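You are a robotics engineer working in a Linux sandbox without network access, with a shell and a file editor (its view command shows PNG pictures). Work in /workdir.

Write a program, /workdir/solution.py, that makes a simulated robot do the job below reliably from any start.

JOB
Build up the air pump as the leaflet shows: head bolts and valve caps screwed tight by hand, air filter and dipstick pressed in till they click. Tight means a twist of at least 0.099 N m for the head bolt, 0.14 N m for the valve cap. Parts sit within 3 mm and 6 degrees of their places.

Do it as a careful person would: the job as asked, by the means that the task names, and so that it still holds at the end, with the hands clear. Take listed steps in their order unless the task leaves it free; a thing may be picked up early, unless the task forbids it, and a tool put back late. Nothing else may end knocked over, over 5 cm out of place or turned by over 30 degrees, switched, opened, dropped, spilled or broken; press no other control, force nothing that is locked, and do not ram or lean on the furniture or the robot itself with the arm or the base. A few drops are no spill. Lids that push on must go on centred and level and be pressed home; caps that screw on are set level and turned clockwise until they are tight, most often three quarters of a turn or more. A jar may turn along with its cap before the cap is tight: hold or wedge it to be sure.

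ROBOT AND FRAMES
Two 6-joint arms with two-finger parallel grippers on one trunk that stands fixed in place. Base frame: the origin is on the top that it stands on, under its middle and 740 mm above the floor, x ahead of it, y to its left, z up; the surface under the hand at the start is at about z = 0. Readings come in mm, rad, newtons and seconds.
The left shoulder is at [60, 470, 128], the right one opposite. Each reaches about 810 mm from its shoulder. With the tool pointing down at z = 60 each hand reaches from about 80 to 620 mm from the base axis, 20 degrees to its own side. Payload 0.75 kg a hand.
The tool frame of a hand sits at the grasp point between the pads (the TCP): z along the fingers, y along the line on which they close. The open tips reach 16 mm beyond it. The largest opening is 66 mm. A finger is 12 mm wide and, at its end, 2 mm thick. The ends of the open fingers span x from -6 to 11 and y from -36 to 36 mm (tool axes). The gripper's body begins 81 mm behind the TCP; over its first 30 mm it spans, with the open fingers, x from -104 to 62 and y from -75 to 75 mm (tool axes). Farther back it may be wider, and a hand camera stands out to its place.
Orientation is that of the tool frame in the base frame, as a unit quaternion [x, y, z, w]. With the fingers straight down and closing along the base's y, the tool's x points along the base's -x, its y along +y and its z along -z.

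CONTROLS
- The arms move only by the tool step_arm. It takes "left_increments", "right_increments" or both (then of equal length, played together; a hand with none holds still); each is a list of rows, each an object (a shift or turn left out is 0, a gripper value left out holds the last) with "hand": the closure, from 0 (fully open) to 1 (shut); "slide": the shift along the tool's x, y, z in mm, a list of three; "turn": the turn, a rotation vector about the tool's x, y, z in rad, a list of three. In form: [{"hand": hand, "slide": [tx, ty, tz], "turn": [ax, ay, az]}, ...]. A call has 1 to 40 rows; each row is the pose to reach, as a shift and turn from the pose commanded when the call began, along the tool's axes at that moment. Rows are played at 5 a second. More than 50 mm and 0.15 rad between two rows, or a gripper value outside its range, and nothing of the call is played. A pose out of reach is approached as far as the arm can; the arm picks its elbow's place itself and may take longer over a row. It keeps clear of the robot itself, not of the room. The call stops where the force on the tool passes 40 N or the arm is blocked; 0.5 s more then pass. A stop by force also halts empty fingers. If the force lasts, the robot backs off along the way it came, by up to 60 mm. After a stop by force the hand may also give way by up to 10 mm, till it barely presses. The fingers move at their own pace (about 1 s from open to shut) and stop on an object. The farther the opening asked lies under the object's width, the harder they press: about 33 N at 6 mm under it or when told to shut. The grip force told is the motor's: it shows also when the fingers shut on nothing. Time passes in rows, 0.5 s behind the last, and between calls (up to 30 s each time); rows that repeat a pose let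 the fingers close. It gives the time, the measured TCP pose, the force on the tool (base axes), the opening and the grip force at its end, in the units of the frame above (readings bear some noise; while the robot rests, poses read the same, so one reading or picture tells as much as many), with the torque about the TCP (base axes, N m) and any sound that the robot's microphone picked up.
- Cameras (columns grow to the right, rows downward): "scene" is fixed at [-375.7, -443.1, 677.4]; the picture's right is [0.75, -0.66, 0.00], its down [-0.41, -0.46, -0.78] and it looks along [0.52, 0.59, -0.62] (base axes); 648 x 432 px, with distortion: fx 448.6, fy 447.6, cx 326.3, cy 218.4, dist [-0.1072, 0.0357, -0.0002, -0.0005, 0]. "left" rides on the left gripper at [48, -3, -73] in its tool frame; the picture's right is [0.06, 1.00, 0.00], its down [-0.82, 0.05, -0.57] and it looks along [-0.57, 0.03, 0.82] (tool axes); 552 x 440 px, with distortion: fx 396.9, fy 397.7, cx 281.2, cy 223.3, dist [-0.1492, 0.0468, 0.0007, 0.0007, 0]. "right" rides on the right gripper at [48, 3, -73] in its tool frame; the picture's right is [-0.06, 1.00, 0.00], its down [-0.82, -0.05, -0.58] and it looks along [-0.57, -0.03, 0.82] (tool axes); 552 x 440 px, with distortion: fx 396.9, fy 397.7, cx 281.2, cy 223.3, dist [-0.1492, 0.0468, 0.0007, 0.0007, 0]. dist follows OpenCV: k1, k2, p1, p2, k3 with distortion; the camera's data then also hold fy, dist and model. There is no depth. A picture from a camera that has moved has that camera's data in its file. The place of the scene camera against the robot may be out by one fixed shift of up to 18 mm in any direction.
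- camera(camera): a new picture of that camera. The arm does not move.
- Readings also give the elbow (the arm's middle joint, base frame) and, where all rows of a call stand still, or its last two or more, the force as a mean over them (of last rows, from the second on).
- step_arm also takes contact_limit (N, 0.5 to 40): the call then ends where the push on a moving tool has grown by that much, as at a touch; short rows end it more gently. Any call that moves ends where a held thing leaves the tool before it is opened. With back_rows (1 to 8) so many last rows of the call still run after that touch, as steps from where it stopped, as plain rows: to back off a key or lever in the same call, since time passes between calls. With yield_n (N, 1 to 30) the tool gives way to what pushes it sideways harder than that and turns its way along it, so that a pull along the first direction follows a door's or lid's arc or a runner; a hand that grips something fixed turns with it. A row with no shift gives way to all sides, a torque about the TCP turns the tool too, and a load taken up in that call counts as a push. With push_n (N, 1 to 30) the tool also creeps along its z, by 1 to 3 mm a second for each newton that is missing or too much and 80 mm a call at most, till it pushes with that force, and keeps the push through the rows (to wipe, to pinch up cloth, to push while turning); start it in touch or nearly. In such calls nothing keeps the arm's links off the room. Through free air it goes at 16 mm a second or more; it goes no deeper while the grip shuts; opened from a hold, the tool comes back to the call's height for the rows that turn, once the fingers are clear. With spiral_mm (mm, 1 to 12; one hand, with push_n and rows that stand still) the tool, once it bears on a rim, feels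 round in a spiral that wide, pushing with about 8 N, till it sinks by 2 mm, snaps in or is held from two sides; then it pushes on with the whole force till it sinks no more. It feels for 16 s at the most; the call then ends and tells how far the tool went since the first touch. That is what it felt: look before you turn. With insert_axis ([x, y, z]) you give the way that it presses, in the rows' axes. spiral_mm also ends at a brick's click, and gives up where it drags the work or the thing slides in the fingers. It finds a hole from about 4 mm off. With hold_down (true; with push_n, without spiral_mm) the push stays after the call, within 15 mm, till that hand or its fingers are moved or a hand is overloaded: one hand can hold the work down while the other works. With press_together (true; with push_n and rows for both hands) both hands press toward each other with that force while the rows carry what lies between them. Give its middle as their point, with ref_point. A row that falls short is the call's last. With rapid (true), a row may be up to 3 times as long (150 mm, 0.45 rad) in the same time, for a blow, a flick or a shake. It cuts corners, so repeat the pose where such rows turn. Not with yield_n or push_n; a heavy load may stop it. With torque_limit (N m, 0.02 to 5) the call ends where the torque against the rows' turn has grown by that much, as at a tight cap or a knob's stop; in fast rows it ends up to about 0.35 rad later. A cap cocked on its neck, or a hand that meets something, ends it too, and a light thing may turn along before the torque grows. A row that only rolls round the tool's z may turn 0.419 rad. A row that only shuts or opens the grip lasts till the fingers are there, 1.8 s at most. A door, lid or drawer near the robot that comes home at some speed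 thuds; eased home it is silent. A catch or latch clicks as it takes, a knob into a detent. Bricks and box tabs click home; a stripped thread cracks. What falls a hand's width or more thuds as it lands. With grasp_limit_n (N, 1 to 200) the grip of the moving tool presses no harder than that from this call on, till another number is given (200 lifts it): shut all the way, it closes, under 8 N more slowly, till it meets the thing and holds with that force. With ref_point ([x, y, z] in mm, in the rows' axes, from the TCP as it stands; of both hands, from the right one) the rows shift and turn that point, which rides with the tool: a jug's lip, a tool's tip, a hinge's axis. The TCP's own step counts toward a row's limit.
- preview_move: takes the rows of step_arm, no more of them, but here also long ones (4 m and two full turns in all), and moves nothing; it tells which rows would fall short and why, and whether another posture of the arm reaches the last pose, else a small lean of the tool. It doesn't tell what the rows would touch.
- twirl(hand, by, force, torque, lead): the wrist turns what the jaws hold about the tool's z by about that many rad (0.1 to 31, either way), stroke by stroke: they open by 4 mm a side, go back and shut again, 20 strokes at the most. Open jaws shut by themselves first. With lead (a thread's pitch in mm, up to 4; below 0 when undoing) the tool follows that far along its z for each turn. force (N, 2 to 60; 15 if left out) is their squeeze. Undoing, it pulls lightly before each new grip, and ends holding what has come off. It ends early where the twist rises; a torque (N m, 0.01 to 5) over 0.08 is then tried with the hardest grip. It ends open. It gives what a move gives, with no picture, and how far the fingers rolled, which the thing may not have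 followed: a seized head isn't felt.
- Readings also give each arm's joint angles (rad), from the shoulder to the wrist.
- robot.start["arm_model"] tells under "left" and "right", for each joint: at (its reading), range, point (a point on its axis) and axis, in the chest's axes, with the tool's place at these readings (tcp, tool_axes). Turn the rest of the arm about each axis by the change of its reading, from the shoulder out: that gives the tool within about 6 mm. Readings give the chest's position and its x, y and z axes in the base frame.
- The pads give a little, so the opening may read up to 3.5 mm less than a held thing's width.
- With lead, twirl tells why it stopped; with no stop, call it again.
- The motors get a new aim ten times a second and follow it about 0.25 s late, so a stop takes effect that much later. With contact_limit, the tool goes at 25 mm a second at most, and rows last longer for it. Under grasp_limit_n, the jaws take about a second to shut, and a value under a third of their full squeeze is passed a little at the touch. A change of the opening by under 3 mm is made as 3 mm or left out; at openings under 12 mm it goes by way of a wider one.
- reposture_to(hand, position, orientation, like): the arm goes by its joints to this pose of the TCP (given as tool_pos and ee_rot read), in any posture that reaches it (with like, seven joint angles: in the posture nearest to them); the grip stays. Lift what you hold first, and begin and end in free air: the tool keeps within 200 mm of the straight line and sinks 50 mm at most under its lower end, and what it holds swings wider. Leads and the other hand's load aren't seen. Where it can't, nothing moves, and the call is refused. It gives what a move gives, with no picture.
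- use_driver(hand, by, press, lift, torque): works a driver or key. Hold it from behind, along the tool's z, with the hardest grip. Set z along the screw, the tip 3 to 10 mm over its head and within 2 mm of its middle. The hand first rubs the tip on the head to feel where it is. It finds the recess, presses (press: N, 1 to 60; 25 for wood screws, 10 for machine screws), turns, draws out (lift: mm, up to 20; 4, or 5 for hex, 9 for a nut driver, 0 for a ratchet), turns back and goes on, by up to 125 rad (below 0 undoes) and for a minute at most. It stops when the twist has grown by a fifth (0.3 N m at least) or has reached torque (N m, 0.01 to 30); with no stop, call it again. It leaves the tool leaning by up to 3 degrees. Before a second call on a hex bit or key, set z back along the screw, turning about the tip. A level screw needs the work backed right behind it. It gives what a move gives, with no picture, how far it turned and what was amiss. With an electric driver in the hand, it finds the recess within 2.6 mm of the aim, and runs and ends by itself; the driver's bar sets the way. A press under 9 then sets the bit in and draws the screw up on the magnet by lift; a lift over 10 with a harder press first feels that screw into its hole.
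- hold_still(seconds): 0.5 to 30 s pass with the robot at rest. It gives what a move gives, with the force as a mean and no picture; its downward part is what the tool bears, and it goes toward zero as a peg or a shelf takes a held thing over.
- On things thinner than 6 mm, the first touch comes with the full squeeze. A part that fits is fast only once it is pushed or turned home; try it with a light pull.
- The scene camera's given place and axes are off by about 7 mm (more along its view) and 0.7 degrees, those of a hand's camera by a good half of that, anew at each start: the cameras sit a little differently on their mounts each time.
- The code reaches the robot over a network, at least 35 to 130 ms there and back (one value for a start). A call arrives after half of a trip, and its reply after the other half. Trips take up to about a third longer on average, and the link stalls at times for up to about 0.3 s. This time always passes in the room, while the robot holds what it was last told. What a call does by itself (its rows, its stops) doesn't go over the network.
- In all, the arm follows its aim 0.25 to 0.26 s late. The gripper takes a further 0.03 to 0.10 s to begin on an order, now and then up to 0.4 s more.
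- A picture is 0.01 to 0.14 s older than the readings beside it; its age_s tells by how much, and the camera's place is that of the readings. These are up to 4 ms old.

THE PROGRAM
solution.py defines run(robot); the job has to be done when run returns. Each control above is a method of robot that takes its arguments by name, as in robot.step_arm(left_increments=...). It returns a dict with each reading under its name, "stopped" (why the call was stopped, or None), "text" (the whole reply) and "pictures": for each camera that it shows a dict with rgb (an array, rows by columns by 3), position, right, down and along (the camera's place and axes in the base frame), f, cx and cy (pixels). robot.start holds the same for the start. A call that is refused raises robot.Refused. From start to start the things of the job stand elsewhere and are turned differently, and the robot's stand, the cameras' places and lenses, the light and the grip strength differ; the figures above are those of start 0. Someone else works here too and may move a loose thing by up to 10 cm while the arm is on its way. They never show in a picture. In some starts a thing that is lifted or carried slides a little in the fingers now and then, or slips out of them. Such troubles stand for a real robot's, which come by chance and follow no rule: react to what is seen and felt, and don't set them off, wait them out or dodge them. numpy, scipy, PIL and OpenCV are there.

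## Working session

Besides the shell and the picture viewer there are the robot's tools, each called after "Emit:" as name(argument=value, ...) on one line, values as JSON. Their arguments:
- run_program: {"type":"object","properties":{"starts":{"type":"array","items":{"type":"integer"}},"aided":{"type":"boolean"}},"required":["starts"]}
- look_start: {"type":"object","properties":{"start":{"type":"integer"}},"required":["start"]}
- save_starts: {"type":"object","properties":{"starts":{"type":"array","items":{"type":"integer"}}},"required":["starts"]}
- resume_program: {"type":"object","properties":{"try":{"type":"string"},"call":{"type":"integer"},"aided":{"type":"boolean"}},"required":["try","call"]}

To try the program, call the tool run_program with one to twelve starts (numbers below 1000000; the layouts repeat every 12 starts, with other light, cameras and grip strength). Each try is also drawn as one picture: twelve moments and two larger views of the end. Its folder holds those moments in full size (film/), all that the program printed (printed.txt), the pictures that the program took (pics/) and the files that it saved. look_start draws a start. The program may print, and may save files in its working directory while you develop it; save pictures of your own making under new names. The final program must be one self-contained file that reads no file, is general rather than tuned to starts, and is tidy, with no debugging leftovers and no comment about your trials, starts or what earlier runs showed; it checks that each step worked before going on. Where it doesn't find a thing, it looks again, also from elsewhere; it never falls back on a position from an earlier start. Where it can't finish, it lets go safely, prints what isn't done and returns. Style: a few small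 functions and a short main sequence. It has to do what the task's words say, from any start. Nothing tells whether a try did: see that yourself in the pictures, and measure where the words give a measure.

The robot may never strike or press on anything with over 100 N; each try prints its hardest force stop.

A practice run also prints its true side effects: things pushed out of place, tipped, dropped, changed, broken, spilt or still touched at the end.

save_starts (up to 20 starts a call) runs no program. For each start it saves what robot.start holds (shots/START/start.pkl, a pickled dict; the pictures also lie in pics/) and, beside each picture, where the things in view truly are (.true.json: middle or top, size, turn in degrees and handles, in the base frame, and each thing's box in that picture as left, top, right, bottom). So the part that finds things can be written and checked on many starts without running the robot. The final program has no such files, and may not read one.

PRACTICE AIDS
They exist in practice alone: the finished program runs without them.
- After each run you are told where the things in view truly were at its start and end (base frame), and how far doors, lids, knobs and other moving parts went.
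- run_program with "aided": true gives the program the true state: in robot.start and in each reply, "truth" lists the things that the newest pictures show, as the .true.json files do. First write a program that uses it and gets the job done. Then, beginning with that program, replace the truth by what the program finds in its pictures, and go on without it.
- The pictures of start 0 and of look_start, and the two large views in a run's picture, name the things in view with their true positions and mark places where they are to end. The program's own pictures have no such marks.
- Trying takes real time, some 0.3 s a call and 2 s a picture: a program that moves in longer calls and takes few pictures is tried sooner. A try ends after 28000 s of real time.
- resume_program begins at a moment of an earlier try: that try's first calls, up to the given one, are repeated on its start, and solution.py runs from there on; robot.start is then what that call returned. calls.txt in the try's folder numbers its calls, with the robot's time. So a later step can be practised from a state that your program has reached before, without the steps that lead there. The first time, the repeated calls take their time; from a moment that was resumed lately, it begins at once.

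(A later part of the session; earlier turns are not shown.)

```bash
cd /workdir && cat src/b_belief.py
```

```text
# ------------------------------------------------------------------ belief

class Belief:
    """A Kalman filter over a tree of frames; each frame has six error terms."""

    def __init__(self):
        self.frames, self.cov = [], np.zeros((0, 0))

    def add(self, frame):
        self.frames.append(frame)
        self.cov = np.pad(self.cov, (0, 6))
        return slice(len(self.cov) - 6, len(self.cov))

    def accept(self, change, cov):
        for frame in self.frames:
            frame.correct(change[frame.slot])
        self.cov = (cov + cov.T) / 2


def spread(mm, degrees):
    return np.r_[np.broadcast_to(mm, 3), np.radians(np.broadcast_to(degrees, 3))]


def level_spread(T, mm, degrees):
    """The same for a thing at T that can only slide and turn on a level top."""
    return np.sqrt(spread((mm, mm, .1), (.05, .05, degrees)) ** 2 @ np.kron(np.eye(2), T[:3, :3] ** 2))


class Frame:
    """An uncertain pose on a parent frame, or on the bench; it may have a shape."""

    def __init__(self, belief, parent=None, pose=np.eye(4), sigma=np.zeros(6), name=None):
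        self.belief, self.slot = belief, belief.add(self)
        self.name, self.shape = name, SHAPES.get(name)
        self.put(parent, pose, sigma)

    def put(self, parent, pose, sigma):
        self.parent, self.local = parent, pose
        self.fade(0, sigma)

    def fade(self, keep, sigma):
        """Keeps a share of what is known about this frame, and fills up with sigma."""
        cov = self.belief.cov
        cov[self.slot] *= keep
        cov[:, self.slot] *= keep
        self.loosen(np.sqrt(1 - keep ** 2) * sigma)

    def loosen(self, sigma):
        self.belief.cov[self.slot, self.slot] += np.diag(sigma ** 2)

    def correct(self, change):
        if change.any():
            self.local = self.local @ twist(change)

    def link(self, base, change):
        T = base @ self.local @ twist(change)
        return T, adjoint(T)

    def locate(self, change):
        """The pose under a change of the errors, and its rates by all the errors."""
        base, rates = self.parent.locate(change) if self.parent else (np.eye(4), np.zeros((6, len(change))))
        T, rates[:, self.slot] = self.link(base, change[self.slot])
        return T, rates

    @property
    def pose(self):
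        return (self.parent.pose if self.parent else np.eye(4)) @ self.local


def middle(thing):
    return carry(thing.pose, thing.shape.middle)


class Joints(Frame):
    """The six joints of an arm; their errors are offsets of the angles read."""
    USED = [0, 1, 3, 4, 5, 6]

    def __init__(self, belief, base, model, tcp):
        self.rest, self.limits = np.array(model['at'])[self.USED], np.array(model['range'])[self.USED]
        self.points = np.array(model['point'])[self.USED] + np.subtract(tcp, model['tcp'])
        self.axes = np.array(model['axis'])[self.USED]
        self.axes /= norm(self.axes, axis=1, keepdims=True)
        self.end = shift(*tcp)
        self.end[:3, :3] = Rotation.from_matrix(np.transpose(model['tool_axes'])).as_matrix()
        self.read, self.offsets = self.rest.copy(), np.zeros(6)
        super().__init__(belief, base, self.end, np.radians([.7, .7, .7, 2.5, 2, 3.5]))

    def forward(self, q):
        T, rates = np.eye(4), np.zeros((6, 6))
        for j, (point, axis) in enumerate(zip(self.points, self.axes)):
            rates[3:, j], rates[:3, j] = T[:3, :3] @ axis, carry(T, point)
            step = twist(np.r_[0, 0, 0, axis * (q[j] - self.rest[j])])
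            step[:3, 3] = point - step[:3, :3] @ point
            T = T @ step
        rates[:3] = np.cross(rates[:3].T, rates[3:].T).T
        return T @ self.end, rates

    def inverse(self, T, q):
        """The angles near q that give the pose, or None."""
        for _ in range(40):
            now, rates = self.forward(q)
            step = np.linalg.lstsq(rates, adjoint(now) @ untwist(inv(now) @ T), rcond=None)[0]
            q = q + step / max(1, np.abs(step).max() / .4)
            if np.abs(step).max() < 1e-5:
                return q
        return None

    def correct(self, change):
        self.offsets = self.offsets + change
        self.local = self.forward(self.read + self.offsets)[0]

    def link(self, base, change):
        T, rates = self.forward(self.read + self.offsets + change)
        return base @ T, adjoint(base) @ rates


# ---------------------------------------------------------------- pictures

class Picture:
    """A camera picture with its lens and its colour gradients."""
    BINS = 12

    def __init__(self, data):
        self.rgb = data['rgb']
        self.size = np.array(self.rgb.shape[1::-1])
        self.focus = np.array([data['f'], data.get('fy', data['f'])])
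        self.centre = np.array([data['cx'], data['cy']])
        self.dist = np.array(data.get('dist', np.zeros(5)), float)
        self.read_pose = shift(*data['position'])
        self.read_pose[:3, :3] = Rotation.from_matrix(np.c_[data['right'], data['down'], data['along']]).as_matrix()
        r, g, b = cv2.split(16 * np.sqrt(self.rgb.astype(np.float32) + 8))
        tones = cv2.GaussianBlur(cv2.merge([(r + g + b) / 3, 1.5 * (r - g), .6 * (r + g - 2 * b)]), (0, 0), .8)
        self.gx, self.gy = cv2.Sobel(tones, -1, 1, 0) / 8, cv2.Sobel(tones, -1, 0, 1) / 8

    def project(self, points):
        k, x = self.dist, points[:, :2] / points[:, 2:].clip(1)
        r2 = (x ** 2).sum(1, keepdims=True).clip(max=2)
        bent = x * (1 + k[0] * r2 + k[1] * r2 ** 2) + 2 * x.prod(1, keepdims=True) * k[2:4] + (r2 + 2 * x ** 2) * k[3:1:-1]
        return bent * self.focus + self.centre

    def rays(self, pixels):
        x = (np.reshape(pixels, (-1, 1, 2)) - self.centre) / self.focus
        x = cv2.undistortPoints(x, np.eye(3), self.dist).reshape(-1, 2)
        return np.c_[x, np.ones(len(x))] / np.hypot(1, norm(x, axis=1, keepdims=True))

    def inside(self, points, pixels, margin=4):
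        return (points[:, 2] > 20) & (pixels > margin).all(1) & (pixels < self.size - 1 - margin).all(1)

    def outline(self, edges):
        """Edges in the camera's frame as points in space, pixels and pixel normals."""
        points, tangent, radius = edges[:, :3], edges[:, 3:6], edges[:, 6:]
        side = np.cross(tangent, points)
        reach = norm(side, axis=1, keepdims=True) + 1e-9
        k = (radius / reach).clip(-.99, .99)
        points = points + radius * (side * np.sqrt(1 - k * k) + np.cross(tangent, side) * k) / reach
        pixels = self.project(points)
        along = self.project(points + .1 * tangent) - pixels
        return points, pixels, along[:, ::-1] * [1, -1] / (norm(along, axis=1, keepdims=True) + 1e-9)

    def edges_near(self, pixels, normals, reach):
        """How far along each normal the likeliest edge lies, and how clear it is (0 to 1)."""
        s = np.arange(-reach - .5, reach + .6, .5)
        nx, ny = normals[:, :1, None], normals[:, 1:, None]
        gx = gy = 0
        for aside in (-1, 0, 1):
            at = (pixels + aside * normals[:, ::-1] * [1, -1])[:, None] + s[:, None] * normals[:, None]
            gx = gx + cv2.remap(self.gx, at.astype(np.float32), None, cv2.INTER_LINEAR) / 3
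            gy = gy + cv2.remap(self.gy, at.astype(np.float32), None, cv2.INTER_LINEAR) / 3
        across = norm(gx * nx + gy * ny, axis=2)
        clean = (across - norm(gx * ny - gy * nx, axis=2)).clip(0)[:, 1:-1]
        clean *= (across[:, 1:-1] >= across[:, :-2]) & (across[:, 1:-1] > across[:, 2:])
        i, j = np.arange(len(pixels)), (np.sqrt(clean) * np.exp(-1.4 * (s[1:-1] / reach) ** 2)).argmax(1)
        a, b, c = across[i, j], across[i, j + 1], across[i, j + 2]
        offset = s[j + 1] + .25 * ((a - c) / (a - 2 * b + c).clip(max=-1e-6)).clip(-1, 1)
        return offset, clean[i, j] ** 2 / (clean[i, j] ** 2 + 2.5 ** 2)

    def edge_maps(self):
        """For each direction, how clear an edge passes close by each pixel (0 to 255)."""
        g = [norm(self.gx * float(np.cos(a)) + self.gy * float(np.sin(a)), axis=2)
             for a in np.arange(self.BINS) * np.pi / self.BINS]
        clean = [(g[k] - g[k - self.BINS // 2]).clip(0) for k in range(self.BINS)]
        return [cv2.GaussianBlur(cv2.dilate(np.uint8(255 * c / (c + 4)), np.ones((3, 3))), (0, 0), 1.2) for c in clean]

    def colours(self, pixels):
        return cv2.remap(self.rgb, pixels[:, None].astype(np.float32), None, cv2.INTER_LINEAR)[:, 0].T.astype(float)

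    def green(self, pixels):
        """Whether there is much green among these pixels."""
        r, g, b = self.colours(pixels)
        return np.mean(g > 1.1 * np.maximum(r, b) + 5) > .15

    def yellowness(self, pixels):
        r, _, b = np.median(self.colours(pixels), axis=1)
        return (r - b) / (r + b + 20)

    def slide(self, pixels, normals, reach):
        """The match of an outline for each shift of up to reach pixels."""
        score = np.zeros((2 * reach + 1, 2 * reach + 1), np.int32)
        bins = np.round(np.arctan2(normals[:, 1], normals[:, 0]) / np.pi * self.BINS).astype(int) % self.BINS
        for k, (u, v) in zip(bins, pixels.round().astype(int) - reach):
            patch = self.edge_maps[k][max(v, 0):max(v + 2 * reach + 1, 0), max(u, 0):max(u + 2 * reach + 1, 0)]
            score[max(-v, 0):, max(-u, 0):][:patch.shape[0], :patch.shape[1]] += patch - np.int16([38])
        return np.float32(score / len(pixels) + 38) / 255


class View:
    """A picture just taken by a camera frame, with the things that may show in it."""

    def __init__(self, picture, camera, things):
        self.picture, self.camera, self.things, self.belief = picture, camera, things, camera.belief

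    def relative(self, thing, change):
        """The thing's pose in the camera's frame, and its rates there."""
        (eye, eye_rates), (T, rates) = self.camera.locate(change), thing.locate(change)
        return inv(eye) @ T, adjoint(inv(eye)) @ (rates - eye_rates)

    def seen(self, thing, T, points, pixels):
        """Which points of a thing at T are in the picture and hidden by nothing."""
        ok = self.picture.inside(points, pixels)
        to_camera = inv(self.camera.pose)
        for other in [thing] + [t for t in self.things if t is not thing]:
            place = T if other is thing else to_camera @ other.pose
            middle = carry(place, other.shape.middle)
            t = (points @ middle / (points ** 2).sum(1)).clip(0, 1)
            near = ok & (norm(points * t[:, None] - middle, axis=1) < other.shape.radius)
            if near.any():
                ok[near] = ~other.shape.hides(inv(place)[:3, 3], carry(inv(place), points[near]))
        return ok

    def shown(self, thing, T, edges=None):
        """The edges that show, with their points, pixels and normals; those that fall together count once."""
        edges = thing.shape.edges_from(inv(T)[:3, 3]) if edges is None else edges
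        points, pixels, normals = self.picture.outline(carry_edges(T, edges))
        ok = np.flatnonzero(self.seen(thing, T, points, pixels))
        ok = np.sort(ok[np.unique(pixels[ok] // 3 @ (1, 1000), return_index=True)[1]])
        return edges[ok], points[ok], pixels[ok], normals[ok]

    def shows(self, thing):
        """Whether the picture holds most of the side of the thing that faces the camera."""
        T = inv(self.camera.pose) @ thing.pose
        points, pixels, _ = self.picture.outline(carry_edges(T, thing.shape.edges))
        in_front = ~thing.shape.hides(inv(T)[:3, 3], carry(inv(T), points))
        return self.seen(thing, T, points, pixels).sum() > .7 * in_front.sum()

    def clarity(self, thing, T):
        """How clearly the thing's marks show where they would be if it stood at T (0 to 1)."""
        _, _, pixels, normals = self.shown(thing, inv(self.camera.pose) @ T, thing.shape.marks)
        if len(pixels) < 10:
            return 0.
        offset, clear = self.picture.edges_near(pixels, normals, 3)
        return np.mean(clear * np.exp(-(offset / 2) ** 2))

    def pixel_rates(self, points, pixels):
        rates = np.stack([self.picture.project(points + .01 * e) - pixels for e in np.eye(3)], axis=2) / .01
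        return np.concatenate([rates, np.cross(points[:, None], rates)], axis=2)

    def solve(self, thing, change, edges, goals, weights, scale, rounds):
        """The change of the errors that brings these edges onto their goals."""
        cov = self.belief.cov
        for _ in range(rounds):
            T, rates = self.relative(thing, change)
            points, pixels, normals = self.picture.outline(carry_edges(T, edges))
            J = np.einsum('ni,nij->nj', normals, self.pixel_rates(points, pixels))
            miss = ((goals - pixels) * normals).sum(1)
            w = weights / (1 + (miss / scale) ** 2) ** 2 / max(1.5, scale) ** 2
            H = J.T @ (w[:, None] * J)
            gain = cov @ rates.T @ inv(np.eye(6) + H @ rates @ cov @ rates.T)
            change = gain @ (J.T @ (w * miss) + H @ rates @ change)
        return change, cov - gain @ H @ rates @ cov

    def starts(self, thing, count):
        """Changes of the errors to begin a fit from, after a search as wide as the doubt."""
        zero = np.zeros(len(self.belief.cov))
        T, rates = self.relative(thing, zero)
        edges, points, pixels, _ = self.shown(thing, T)
        if len(edges) < 12:
            return []
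        doubt, J = rates @ self.belief.cov @ rates.T, self.pixel_rates(points, pixels)
        width = np.sqrt(np.einsum('nij,jk,nik->n', J, doubt, J).mean())
        if width < 1.5:
            return [zero]
        drift = J.mean(0) @ doubt @ J.mean(0).T + np.eye(2)
        bend = np.sqrt(np.einsum('nij,jk,nik->n', J - J.mean(0), doubt, J - J.mean(0)).mean())
        reach = int(min(3.5 * np.sqrt(drift.diagonal().max()) + 2, 120))
        grid = np.stack(np.meshgrid(*[np.arange(-reach, reach + 1)] * 2), axis=2)
        penalty = .006 * np.einsum('uvi,ij,uvj->uv', grid, inv(drift), grid)
        edges, found = edges[::len(edges) // 130 + 1], []
        centre = self.picture.outline(carry_edges(T, edges))[1].mean(0)
        draws = np.random.default_rng(0).multivariate_normal(np.zeros(6), doubt, int(min(4 * bend ** 2, 150)) + 1,
                                                             check_valid='ignore')
        for draw in np.vstack([np.zeros(6), 1.2 * draws]):
            _, pixels, normals = self.picture.outline(carry_edges(twist(draw) @ T, edges))
            pixels += centre - pixels.mean(0)
            score = self.picture.slide(pixels, normals, reach) - penalty
            found.append((score.max(), pixels + grid.reshape(-1, 2)[score.argmax()]))
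        found.sort(key=lambda f: -f[0])
        return [self.solve(thing, zero, edges, goals, np.full(len(edges), 1e4), 300, 4)[0] for _, goals in found[:count]]

    def refine(self, thing, change):
        """Fits the thing's edges; gives the match (0 to 1), the change and its covariance."""
        for reach in (6, 4, 3, 2, 2):
            edges, _, pixels, normals = self.shown(thing, self.relative(thing, change)[0])
            if len(edges) < 12:
                return 0., change, None
            offset, clear = self.picture.edges_near(pixels, normals, reach)
            change, cov = self.solve(thing, change, edges, pixels + offset[:, None] * normals, clear, reach / 2, 2)
        return float(np.mean(clear * np.exp(-(offset / 1.3) ** 2))), change, cov

    def fit(self, thing, count=3):
        fits = [self.refine(thing, change) for change in self.starts(thing, count)]
        return max(fits, key=lambda f: f[0], default=(0., None, None))

    def track(self, thing, least=.4, jump=None):
        """Takes the thing's fit into the belief if it matches; it may have jumped by (frame, sigma)."""
        match, change, cov = self.fit(thing)
        if jump:
            before = self.belief.cov.copy()
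            jump[0].loosen(jump[1])
            far = self.fit(thing, 6)
            self.belief.cov = before
            if far[0] > match + .05:
                match, change, cov = far
        if match >= least:
            self.belief.accept(change, cov)
        return match >= least
```

```bash
cd /workdir && cat src/d_find.py src/e_look.py; cat dev/build.py dev/hooks.py dev/extra.py dev/ed.py
```

```text
# ----------------------------------------------------------------- finding

def spins(T, step=15, span=360):
    """The pose turned about the upright through its origin, step by step."""
    return [shift(*T[:3, 3]) @ turn(z=a) @ shift(*-T[:3, 3]) @ T for a in np.arange(0, span, step) - span // 2 // step * step]


def tilt(T):
    return angle(T[:3, 2], UP)


def on_top(shape, T):
    """The pose moved so that the shape rests on the bench's top, with its middle over the origin."""
    lowest = carry(T, np.vstack([shape.cloud, shape.edges[:, :3]]))[:, 2].min()
    return shift(*-carry(T, shape.middle)[:2], -lowest) @ T


ROUND = range(0, 360, 30)
Kind = collections.namedtuple('Kind', 'count rests holder falls sides width waist reach')
Kind.__doc__ = """How many there are of a part, how it is laid out and in what, and at which tilts it may lie after a fall.
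It is then taken from one of the sides, across its width at the height of its waist, with the fingertips reaching past."""
KINDS = {
    'barrel': Kind(1, spins(shift(), 10, 90), None, (17, 36, 60, 90, 130, 168, 180), (0, 90, 180, 270), 58, 25, 14),
    'head': Kind(1, spins(shift(), 6, 180), None, (180,), (90, 270), 58, 11, 7),
    'piston': Kind(1, [shift()], None, (90, 180), ROUND, 36, 17, 13),
    'air filter': Kind(1, [shift(z=20)], 'rack', (71, 90, 180), ROUND, 43, 48, 7),
    'valve cap': Kind(2, [shift()], None, (90, 180), ROUND, 30, 11, 7),
    'valve spring': Kind(2, [shift()], None, (90,), ROUND, 15, 7.5, 3),
    'head bolt': Kind(4, spins(shift(z=5), 20, 60), 'rack', (88,), ROUND, 14, 90, 2.5),
    'piston pin': Kind(1, spins(shift(z=20.8) @ ALONG_Y, 15, 180), 'cradle', (90,), ROUND, 10, 0, 2),
    'dipstick': Kind(1, [shift(z=4)], 'stand', (90, 180), ROUND, 20, 33, 5),
    'valve': Kind(2, [shift()], None, (90,), ROUND, 15, 7, 3),
}


@functools.lru_cache(None)
def all_rests(name):
    """How a part may lie once it has been lost."""
    kind, shape = KINDS[name], SHAPES[name]
    fallen = [spin @ on_top(shape, turn(y=pitch) @ turn(z=90)) for pitch in kind.falls
              for spin in spins(shift(), 360 if pitch == 180 and kind.sides is ROUND else min(15, 360 // shape.radius))]
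    return kind.rests + fallen


def from_above(view, size=640, focus=380):
    """The picture as it would be if the camera looked straight down."""
    eye = view.camera.pose
    cx, cy = size / 2 - focus * eye[:2, 2] / eye[2, 2] * (-1, 1)
    u, v = np.meshgrid(np.arange(size) - cx, np.arange(size) - cy)
    pixels = view.picture.project(np.c_[u.ravel(), -v.ravel(), np.full(u.size, -focus)] @ eye[:3, :3])
    rgb = cv2.remap(view.picture.rgb, pixels.reshape(size, size, 2).astype(np.float32), None, cv2.INTER_CUBIC)
    return Picture(dict(rgb=rgb, f=focus, cx=cx, cy=cy, position=eye[:3, 3], right=(1, 0, 0), down=(0, -1, 0), along=-UP))


def guesses(plan, shape, rests, count):
    """Poses that a part may have, from the outline of its top in a picture from above."""
    eye, half, depths, best, which = plan.read_pose, plan.size[0] // 2, [], 0, 0
    for k, rest in enumerate(rests):
        T = inv(eye) @ shift(*eye[:2, 3]) @ rest
        edges = carry_edges(T, shape.edges_from(inv(T)[:3, 3]))
        points, pixels, normals = plan.outline(edges[np.abs(edges[:, 5]) < .5])
        top = ~shape.hides(inv(T)[:3, 3], carry(inv(T), points))
        depths.append(np.median(points[top, 2]))
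        top &= points[:, 2] < depths[-1] + 8
        some = np.flatnonzero(top)[::top.sum() // 100 + 1]
        score = plan.slide(pixels[some] - plan.centre + half, normals[some], half)
        best, which = np.maximum(best, score), np.where(score > best, k, which)
    v, u = np.nonzero((best == cv2.dilate(best, np.ones((15, 15)))) & (best > .3))
    places = (np.c_[u, v] - plan.centre) / plan.focus * (1, -1) * np.array(depths)[which[v, u], None] + eye[:2, 3]
    return [shift(*places[k]) @ rests[which[v[k], u[k]]] for k in np.argsort(-best[v, u])[:count]]


class Snapshot(View):
    """A view kept for later, with its camera taken as exact and with its guesses for the wanted parts."""

    def __init__(self, view, wanted):
        belief, plan, fingers = Belief(), from_above(view), view.things[-1]
        super().__init__(view.picture, Frame(belief, None, view.camera.pose), [])
        self.probe, self.fingers = Frame(belief), Frame(belief, None, fingers.pose)
        self.fingers.shape = fingers.shape
        self.guesses = {name: guesses(plan, SHAPES[name], rests, 30) for name, rests in wanted.items()}

    def suppose(self, name, T, things, sigma=np.zeros(6)):
        """The pixels and normals of the edges that a part at T would show."""
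        self.probe.shape, self.things = SHAPES[name], things + [self.fingers]
        self.probe.put(None, T, sigma)
        return self.shown(self.probe, inv(self.camera.pose) @ T)[2:]

    def likeness(self, name, T, things):
        """A quick, rough match of a guess, and the guess slid to where it matches best."""
        pixels, normals = self.suppose(name, T, things)
        if len(pixels) < 12:
            return 0, T
        score, eye, centre = self.picture.slide(pixels, normals, 25), self.camera.pose, middle(self.probe)
        pixel = self.picture.project(carry(inv(eye), [centre])) + cv2.minMaxLoc(score)[3] - 25
        ray, sight = eye[:3, :3] @ self.picture.rays(pixel)[0], centre - eye[:3, 3]
        return score.max(), shift(*ray * sight[2] / ray[2] - sight) @ T

    def in_sight(self, name, T, things):
        self.suppose(name, T, things)
        return self.shows(self.probe)

    def judge(self, name, T, things, sigma):
        """The match, the fitted pose and the number of edge points of a guess, or None if too much of it is hidden."""
        count = len(self.suppose(name, T, things, sigma)[0])
        match, change, _ = self.fit(self.probe, 1) if self.shows(self.probe) else (0, None, None)
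        if not match:
            return None
        T = self.probe.locate(change)[0]
        pixels = self.picture.project(carry(inv(self.camera.pose) @ T, SHAPES[name].cloud))
        return match * (self.picture.green(pixels) == (name == 'valve spring')), T, count


def is_free(bench, name, T):
    """Whether a part could be at T: on the near part of the bench, and inside no other."""
    x, y, _ = carry(T, SHAPES[name].middle)
    return -100 < x < 330 and abs(y) < 450 and bench.room(SHAPES[name], T, bench.all('rack', 'stand', 'cradle', 'unseen'), 0) > -3


def candidates(bench, views, name):
    """The (score, pose) of all that looks like the part in these views, the best first."""
    def judge(view, T):
        return view.judge(name, T, bench.things, level_spread(T, 3, 4))

    def place(T):
        return carry(T, SHAPES[name].middle)

    found = []
    for view in views:
        open_guesses = (T for T in view.guesses[name] if is_free(bench, name, T) and view.in_sight(name, T, bench.things))
        for T in itertools.islice(open_guesses, 5 + KINDS[name].count):
            if name in bench.lost:
                poses = (shift(*place(T)[:2]) @ rest for rest in all_rests(name))
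                T = max((view.likeness(name, pose, bench.things) for pose in poses), key=lambda pair: pair[0])[1]
            first = judge(view, T)
            if first and first[0] > .37:
                fits = [first] + list(filter(None, (judge(other, first[1]) for other in views if other is not view)))
                doubt = sum(.1 for old in bench.lost.get(name, ()) if norm(old - place(T)) < 12)
                found.append(((sum(fit[0] for fit in fits) + .3) / (len(fits) + 1) - doubt, first[1]))
    found.sort(key=lambda pair: -pair[0])
    return [pair for k, pair in enumerate(found) if all(norm(place(pair[1]) - place(T)) > 10 for _, T in found[:k])]


# ----------------------------------------------------------------- looking

def choose(arm, choices, opening, without=(), least=0):
    """Of the choices (cost, tool poses, ...), the cheapest one with room that the arm reaches, or None."""
    def key(T):
        return (T.round(2) + 0).tobytes()

    poses = {key(T): T for choice in choices for T in choice[1]}
    efforts = {k: effort(arm, T) for k, T in poses.items()}
    rooms = {k: arm.room(T, opening, without) for k, T in poses.items() if efforts[k] < np.inf}
    ranking = []
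    for choice in choices:
        keys = [key(T) for T in choice[1]]
        room = min(rooms.get(k, -np.inf) for k in keys)
        if room > least:
            ranking.append((choice[0] + 2 * np.mean([efforts[k] for k in keys]) - room, keys, choice))
    reached = {}
    for _, keys, choice in sorted(ranking, key=lambda entry: entry[0]):
        for k in keys:
            if k not in reached and len(reached) < 60 and all(reached.get(other, True) for other in keys):
                reached[k] = arm.reaches(poses[k])
        if all(reached.get(k) for k in keys):
            return choice
    return None


def effort(arm, T):
    """A small cost for a turned wrist, a leaning hand and a stretched arm."""
    q = arm.angles(T)
    return np.inf if q is None else abs(arm.swing(T)[1]) / 40 + angle(T[:3, 2], -UP) / 8 + 20 * max(.95 - q[2], 0)


def park(*arms):
    for arm in arms:
        rest = hand_pose((230, 400 * arm.sign, 260), -30 * arm.sign)
        if norm((rest - arm.tool.pose)[:3, 3]) > 30:
            arm.travel(rest, arm.widest)


def make_way(arm):
    park(*(other for other in arm.bench.arms if other is not arm))
    return arm


def look_at(arm, point, distance, yaw=None, lean=-10):
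    """Looks at a point from as near the given side as the arm can."""
    yaw = arm.swing(shift(*point))[0] if yaw is None else yaw
    for farther in (0, 50):
        choices = [(abs(a) / 6 + abs(b) / 3, [arm.viewpoint(point, yaw + a, lean + b, distance + farther)])
                   for a in range(-160, 181, 20) for b in (-15, 0, 15)]
        choice = choose(make_way(arm), choices, arm.widest, least=10)
        if choice:
            arm.travel(choice[1][0], arm.widest)
            break
    return arm.look()


def as_one(view, bench, without=None):
    """The pump with all that is on it as one thing, and the view of it; only the large parts lend it their edges."""
    mounted = [part for part in bench.things if part.parent is bench.pump and part is not without]
    large = [part for part in mounted if part.name in ('barrel', 'head')]
    whole = copy.copy(bench.pump)
    whole.shape = Shape([whole.shape.edges] + [carry_edges(part.local, part.shape.edges) for part in large],
                        whole.shape.lumps + [carry(part.local, lump) for part in mounted for lump in part.shape.lumps])
    return View(view.picture, view.camera, [thing for thing in view.things if thing not in (bench.pump, *mounted)]), whole


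def track_pump(view, bench, without=None):
    """Takes the pump into the belief, also if it has slid; tells whether the picture agrees with it."""
    view, whole = as_one(view, bench, without)
    return (view.track(whole, .55) or len(view.shown(whole, inv(view.camera.pose) @ whole.pose)[0]) < 60
            or view.track(whole, .45, jump=(bench.pump, level_spread(whole.pose, 5, 5))))


def track_all(view, bench, strict=False):
    """Takes the pump, its parts and the loose parts that show well into the belief."""
    if not track_pump(view, bench) and strict:
        raise Trouble('the pump is not where it was')
    for part in bench.all(*KINDS):
        if part.parent is bench.pump and part.name != 'valve':
            view.track(part)
        elif part.parent is None and view.shows(part):
            view.track(part, .5)
    return view


def overviews(arm, turn_no):
    """Views of the arm's half of the bench from above; in each round they are taken from elsewhere."""
    aside, yaw = ((0, 0), (45, 60), (-45, -60))[turn_no % 3]
    for x, y in ((150, 70), (10, 130), (10, 290), (110, 260), (220, 310), (220, 170)):
        yield look_at(arm, np.array([x + aside, (y + abs(aside)) * arm.sign, 0]), 310, (yaw - 90) * arm.sign, -20)


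def find_pump(bench):
    """Looks over the bench till the pump shows."""
    pump, least = bench.pump, .45 if any(part.parent for part in bench.all('barrel')) else .58
    for turn_no, arm in itertools.product(range(3), bench.arms):
        for view in overviews(arm, turn_no):
            view, whole = as_one(view, bench)
            fits, last = [], pump.pose
            for guess in guesses(from_above(view), whole.shape, spins(shift(), 6), 3) + [last]:
                for whole.local in spins(guess, 180):
                    pump.put(None, last, level_spread(whole.local, 20, 5))
                    fits.append((view.fit(whole)[0] if view.shows(whole) else 0, whole.local))
            match, T = max(fits, key=lambda fit: fit[0])
            if match > least:
                pump.put(None, T, level_spread(T, 20, 5))
                return track_pump(view, bench)
    raise Trouble('the crankcase was not found')


def calibrate(arm):
    """Looks at the crankcase from several sides, which shows the errors of the arm."""
    pump = arm.bench.pump
    for yaw, lean, distance in ((0, -20, 230), (-60, -10, 180), (-100, 10, 170), (0, 15, 160),
                                (60, -10, 180), (100, 10, 170), (0, -15, 150)):
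        if not look_at(arm, carry(pump.pose, (0, 0, DECK)), distance, arm.swing(pump.pose)[0] + yaw, lean).track(pump):
            find_pump(arm.bench)


def find_leaflet(bench, picture):
    """Once the leaflet is found in the scene's picture, the hands may use the far side of the bench up to it."""
    view = View(picture, Frame(bench.belief, None, picture.read_pose, spread(12, .7)), [])
    leaflet = Frame(bench.belief, None, shift(330, 30), spread((40, 80, 0), (0, 0, 9)), 'leaflet')
    view.track(bench.pump, .5)
    if view.track(leaflet, .45):
        bench.forget(bench.all('unseen')[0])
        bench.add('leaflet', leaflet.pose @ shift(-15))


def find_parts(bench):
    """Looks over the bench till the place of every part is known; one that was lost may have fallen over."""
    def missing():
        return [name for name, kind in KINDS.items() if len(bench.all(name)) < kind.count]

    for turn_no in range(4):
        wanted = {name: all_rests(name) if name in bench.lost else KINDS[name].rests for name in missing()}
        if not wanted:
            return
        views = [Snapshot(track_all(view, bench), wanted) for arm in bench.arms for view in overviews(arm, turn_no)]
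        for name in wanted:
            for score, T in candidates(bench, views, name)[:8]:
                if score > .32 and name in missing() and is_free(bench, name, T):
                    part, kind = bench.add(name, T, level_spread(T, 5, 5)), KINDS[name]
                    if name in bench.lost and not examine(bench, part):
                        bench.forget(part)
                    elif kind.holder and norm((part.pose - kind.rests[0])[2, 2:] * (10, 1)) < 2:
                        bench.add(kind.holder, inv(part.pose) @ shift(*part.pose[:2, 3]), parent=part)
    if missing():
        raise Trouble('not found: ' + ', '.join(missing()))


def examine(bench, part):
    """Finds out from three sides which way up a part lies; tells whether it is there at all."""
    name, shape, arm = part.name, part.shape, bench.nearest_first(part)[0]
    views = [Snapshot(look_at(arm, middle(part), 140 + shape.radius, arm.swing(part.pose)[0] + yaw, lean), {})
             for yaw, lean in ((0, -25), (100, 5), (-100, 5))]
    others = [thing for thing in bench.things if thing is not part]
    rough = [[view.likeness(name, shift(*middle(part)[:2]) @ T, others) for view in views] for T in all_rests(name)]
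    slack, verdicts = spread(2, 4) * (shape.radius > 30), []
    for pairs in sorted(rough, key=lambda pairs: -sum(score for score, _ in pairs))[:12]:
        fits, T = [], max(pairs, key=lambda pair: pair[0])[1]
        for view in views:
            fits += filter(None, [view.judge(name, T, others, np.hypot(level_spread(T, 5, 6), slack))])
            T = fits[0][1] if fits else T
        verdicts.append((sum((match - .35) * count for match, _, count in fits), sum(fit[0] for fit in fits) / max(len(fits), 2), T))
    _, match, T = max(verdicts, key=lambda verdict: verdict[0])
    part.put(None, T, np.hypot(level_spread(T, 3, 4), slack))
    return match > .45


def look_closely(bench, part):
    """Takes a loose part into the belief from close by; gives the nearer arm."""
    arm = bench.nearest_first(part)[0]
    for lean in (-10, 10):
        view = look_at(arm, middle(part), 190, lean=lean)
        if view.track(part, .45, jump=(part, level_spread(part.pose, 8, 8))):
            track_all(view, bench)
            return arm
    bench.lose(part)


def turn_by_marks(view, part, poses):
    """Gives the part the one of these poses in which its marks show, if there is one."""
    clarity, T = max(((view.clarity(part, T), T) for T in poses), key=lambda pair: pair[0])
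    if clarity > .45:
        part.put(None, T, level_spread(T, 1, 3))
    return clarity > .45 and view.track(part)
import sys,glob,re
# usage: build.py step1 step2 ... [key=value]   (from=<try>:<call>)
src=''.join(open(f).read() for f in sorted(glob.glob('/workdir/src/*.py')))
opt={'steps':[a for a in sys.argv[1:] if '=' not in a.split('(')[0]]}
for a in sys.argv[1:]:
    if '=' in a.split('(')[0]:
        k,v=a.split('=',1)
        if k=='from':
            t,c=v.split(':'); opt['state']=glob.glob(f'/workdir/runs/{t}/state_{c}_*.pkl')[0]; opt['call']=int(c)
        elif k=='order': opt[k]=[int(a) for a in v.split(',')]
        elif k=='drop' and ',' in v: opt[k]=sum(1<<int(a) for a in v.split(',') if a)
        else: opt[k]=int(v)
if opt['steps']:
    src+=f'\nOPT = {opt!r}\n'+open('/workdir/dev/hooks.py').read()+open('/workdir/dev/extra.py').read()
compile(src,'solution.py','exec')
open('/workdir/solution.py','w').write(src); print(opt,len(src.splitlines()))


# ===================================================================== DEV
import pickle, time, os, io, traceback
np.set_printoptions(linewidth=200, precision=2, suppress=True, floatmode='fixed')
NAMES = {'cylinder barrel': 'barrel', 'cylinder head': 'head', 'brass valve': 'valve'}
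LOGF = open('log.txt', 'w')
def log(*a):
    LOGF.write(f'[{DEV.n}] ' + ' '.join(map(str, a)) + '\n'); LOGF.flush()
_print = print
def print(*a):
    log('PRINT', *a); _print(f'[{DEV.n}]', *a)
class DevRobot:
    def __init__(s, robot, n=0):
        s.robot, s.n, s.start, s.bench, s.lastpic, s.newtruth, s.Refused, s.step, s.rep = robot, n, robot.start, None, 0, [], robot.Refused, 0, robot.start
    def __getattr__(s, name):
        f = getattr(s.robot, name)
        def call(**kw):
            s.n += 1
            rep = f(**kw)
            if name == 'camera':
                s.lastpic = s.n; s.newtruth = rep.get('truth') or []
                if isinstance(s.newtruth, dict): s.newtruth = s.newtruth.get('things', [])
            elif name == 'preview_move':
                if 'every row' not in rep['text']: log('preview', rep['text'][:120])
            elif name != 'step_arm' or rep['stopped'] or 'short' in rep['text'] or 'heard' in rep['text'] or 'out of reach' in rep['text']:
                log('TEXT', name, {k: v for k, v in kw.items() if 'incr' not in k}, ' | '.join(l for l in rep['text'].split('\n') if not l.startswith(('left', 'right', 'chest', 'clock')))[:400])
            if name == 'step_arm': s.rep = rep
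            return rep
        return call
def dev_pose(T):
    return f'{T[:3,3]} r{np.degrees(untwist(T)[3:])}'
_play = Arm.play
def play(s, aims, opening=None, **o):
    flush_look(); done = _play(s, aims, opening, **o); rep = DEV.rep
    f = s.held or s.tool
    T = inv(s.bench.pump.pose) @ f.pose
    if rep['clock'] > OPT.get('clock', 3400): _print('out of dev time'); raise SystemExit
    log(s.side[0], len(aims), f.name or 'tcp', T[:3, 3], 'z', T[:2, 2] * 57.3, f'yaw {(facing(s.tool.pose)+180)%360-180:.0f}', 'lag', (s.aim - s.read)[:3, 3], 'F', s.force.round(), f'M {-s.moment @ s.read[:3, 2]:.2f} w', s.opening, rep[s.side + '_finger_force'])
    return done
Arm.play = play
_fit = View.fit
def fit(v, *a):
    r = _fit(v, *a); v.__dict__.setdefault('ms', []).append(r[0]); return r
View.fit = fit
_track = View.track
def track(v, thing, least=.4, jump=None):
    before = inv(v.camera.pose) @ thing.pose
    v.ms = []; ok = _track(v, thing, least, jump); match = v.ms[-1] if v.ms[-1] > v.ms[0] + .05 else v.ms[0]
    if thing.name == 'crankcase': thing = DEV.bench.pump
    after = inv(v.camera.pose) @ thing.pose
    if match > 0 or jump:
        pump = DEV.bench.pump if DEV.bench else None
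        held = thing.parent is not None and thing.parent.parent is not None and thing.name
        ref = thing.parent.parent.pose if held else pump.pose if pump and thing.parent is pump else np.eye(4)
        log('  track', 'held' if held else 'loose' if thing.parent is None else 'on', thing.name, f'{match:.2f}', 'moved', v.camera.pose[:3, :3] @ (after - before)[:3, 3], 'at', dev_pose(inv(ref) @ thing.pose))
    return ok
View.track = track
_clarity = View.clarity
def clarity(v, thing, T):
    c = _clarity(v, thing, T); v.__dict__.setdefault('cl', []).append(round(float(c), 2)); return c
View.clarity = clarity
_look = Arm.look
LOOKS = []
def flush_look():
    if LOOKS and 'v' in LOOKS[-1]:
        v = LOOKS[-1].pop('v'); LOOKS[-1].update(cam=v.camera.pose, things=[(t.name, t.pose) for t in v.things], tool=v.camera.parent.pose)
        if hasattr(v, 'cl'): log('  clarity', v.cl)
def look(s):
    flush_look(); v = _look(s)
    LOOKS.append(dict(n=DEV.n, side=s.side, v=v, opening=s.opening, truth=DEV.newtruth, held=s.held and s.held.name, step=DEV.step)); return v
Arm.look = look
def tell(name, near=None):
    near = DEV.bench.pump.pose[:2, 3] if near is None else near
    got = [(o['centre'], o['yaw'], o.get('tilt'), o['foot_top_z']) for o in DEV.newtruth if NAMES.get(o['name'], o['name']) == name and norm(np.array(o['centre'][:2]) - near) < 65]
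    if got: log('TRUTH', name, got)
_sits = sits
def sits(arm, part, wanted, *a):
    r = _sits(arm, part, wanted, *a); log('SITS', part.name, r, (part.local - wanted)[:3, 3], f'{angle(part.local[:3, 2], wanted[:3, 2]):.1f}'); tell(part.name); return r
_candidates = candidates
def candidates(bench, views, name):
    r = _candidates(bench, views, name); log('CAND', name, ' '.join(f'{s:.2f}@{T[0,3]:.0f},{T[1,3]:.0f},{T[2,3]:.0f}' for s, T in r[:9])); return r
_examine = examine
def examine(bench, part):
    _j, got = Snapshot.judge, []
    def judge(v, name, T, things, sigma):
        r = _j(v, name, T, things, sigma); got.append(f'{tilt(r[1]):.0f}/{heading(r[1][:3, 2]):.0f}:{r[0]:.2f}x{r[2]}' if r else '-'); return r
    Snapshot.judge = judge; r = _examine(bench, part); Snapshot.judge = _j
    log('EXAMINE', part.name, r, middle(part), f'tilt {tilt(part.pose):.0f} toward {heading(part.pose[:3, 2]):.0f}'); tell(part.name, middle(part)[:2])
    log('  hyps', ' | '.join(' '.join(got[k:k + 3]) for k in range(0, len(got), 3))); return r
_choose = choose
def choose(arm, choices, opening, without=(), least=0):
    c = _choose(arm, choices, opening, without, least)
    if c is None: log('NOCHOICE', arm.side, len(choices))
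    elif len(c) > 2: log('CHOICE', arm.side, [f'{arm.room(T, opening, without):.1f}/{arm.swing(T)[1]:.0f}/{angle(T[:3, 2], -UP):.0f}' for T in c[1]])
    return c
class Pk(pickle.Pickler):
    def persistent_id(s, o):
        if o is DEV: return ('dev',)
        if isinstance(o, type) and globals().get(o.__name__) is o and o.__module__ == Bench.__module__: return ('cls', o.__name__)
        if isinstance(o, Shape): return ('shape', next((k for k, v in SHAPES.items() if v is o), None))
    def reducer_override(s, o):
        if type(o).__module__ == Bench.__module__ and not isinstance(o, type): return (object.__new__, (type(o),), o.__dict__)
        return NotImplemented
class Upk(pickle.Unpickler):
    def persistent_load(s, p):
        return DEV if p[0] == 'dev' else globals()[p[1]] if p[0] == 'cls' else SHAPES.get(p[1])
_attempt, ALL_STEPS = attempt, list(STEPS)
if 'order' in OPT: STEPS[1:] = [ALL_STEPS[k + 1] for k in OPT['order']]
def attempt(bench, step, *args):
    if step is set_up: return _attempt(bench, step)
    flush_look(); pickle.dump(LOOKS, open('looks.pkl', 'wb'))
    DEV.step = ALL_STEPS.index((step, *args)) - 1
    if DEV.step >= OPT.get('until', 99): raise SystemExit
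    Pk(open(f'state_{DEV.n}_{DEV.step}.pkl', 'wb')).dump(bench)
    log('=== step', DEV.step, step.__name__, args, f'clock {DEV.rep["clock"]:.0f} real {time.time() - DEV.t0:.0f} cpu {time.process_time():.0f}')
    ok = _attempt(bench, step, *args)
    if step is push_pin: tell('piston pin'); tell('piston'); log('TRUTH', [o['centre'] for o in DEV.newtruth if o['name'] == 'crankcase'])
    DEV.step += 1
    if not ok and 'order' in OPT and DEV.step > 5: print('FAILED', step.__name__); ok = True
    return ok
_Bench_init = Bench.__init__
def bench_init(s, robot):
    _Bench_init(s, robot); DEV.bench = s
Bench.__init__ = bench_init
_run = run
def run(robot):
    global DEV
    DEV = DevRobot(robot, OPT.get('call', 0)); DEV.t0 = time.time()
    try:
        if 'state' in OPT:
            bench = DEV.bench = Upk(open(OPT['state'], 'rb')).load()
            DEV.step = int(OPT['state'][:-4].split('_')[-1]); bench.__dict__.setdefault('lost', collections.defaultdict(list)); bench.__dict__.setdefault('tried', [])
            for code in OPT['steps']:
                if code != 'all': exec(code, globals(), dict(bench=bench))
            if 'all' in OPT['steps']:
                ok = all(attempt(bench, *step) for step in STEPS[DEV.step + 1:])
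                park(*bench.arms); print('The pump is built up.' if ok else 'Not done')
        else:
            _run(DEV)
    except SystemExit:
        pass
    except Exception:
        log(traceback.format_exc()); _print(traceback.format_exc()[-120:])
    flush_look(); pickle.dump(LOOKS, open('looks.pkl', 'wb'))

def save(bench):
    flush_look(); Pk(open(f'state_{DEV.n}_{DEV.step}.pkl', 'wb')).dump(bench); log('SAVED')
_insert, DROPPED = insert, set()
def insert(arm, base, place, mouth, hover, axis=-UP, **kw):
    mask = OPT.get('drop', 0)
    if OPT.get('drops'):
        pool = [k for k in range(23) if mask >> k & 1]
        mask = sum(1 << int(k) for k in np.random.default_rng(int(abs(sum(DEV.start['left_tool_pos'])) * 10) + OPT.get('seed', 0)).choice(pool, OPT['drops'], replace=False))
    if mask >> DEV.step & 1 and DEV.step not in DROPPED:
        DROPPED.add(DEV.step); part, bench = arm.held, arm.bench
        rng = np.random.default_rng(int(abs(part.pose[0, 3]) * 1000) + OPT.get('seed', 0))
        for _ in range(60):
            a, b = part.pose[:3, 3], bench.pump.pose[:3, 3]
            p = a + (b - a) * rng.uniform(.05, .6) + rng.normal(0, 15, 3); p[2] = rng.uniform(50, 110)
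            T = shift(*p) @ turn(z=rng.uniform(-40, 40)) @ shift(*-a) @ arm.tool.pose @ turn(y=rng.uniform(-45, 45))
            if bench.room(part.shape, shift(*p[:2]), [part], 15) >= 15 and arm.room(T, 40) >= 15 and arm.reaches(T): break
        arm.travel(T); arm.held = None; log('PRINT dev drop', part.name, middle(part))
        arm.open(arm.opening + 20); bench.lose(part, 'was dropped on purpose')
    return _insert(arm, base, place, mouth, hover, axis, **kw)
_check_hold = check_hold
def check_hold(arm, *a):
    _check_hold(arm, *a)
    for o in DEV.newtruth:
        if NAMES.get(o['name'], o['name']) in (arm.held.name, 'piston', 'crankcase', 'head') and norm(np.array(o['centre'][:2]) - arm.bench.pump.pose[:2, 3]) < 80:
            log('  TRUE', o['name'], o['centre'], o['yaw'], o.get('tilt'), 'believed', [middle(t) for t in arm.bench.all(NAMES.get(o['name'], o['name'])) if norm(middle(t)[:2] - o['centre'][:2]) < 15])
def sub(f,a,b):
    s=open(f).read(); assert s.count(a)==1,(f,a,s.count(a)); open(f,'w').write(s.replace(a,b))
def between(f,a,b,new):
    s=open(f).read(); i=s.index(a); j=s.index(b,i) if b else len(s); open(f,'w').write(s[:i]+new+s[j:])
A,B,C,D,E_,F,G=['/workdir/src/'+n for n in 'a_geometry.py b_belief.py c_arm.py d_find.py e_look.py f_handle.py g_job.py'.split()]
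H='/workdir/dev/hooks.py'
```

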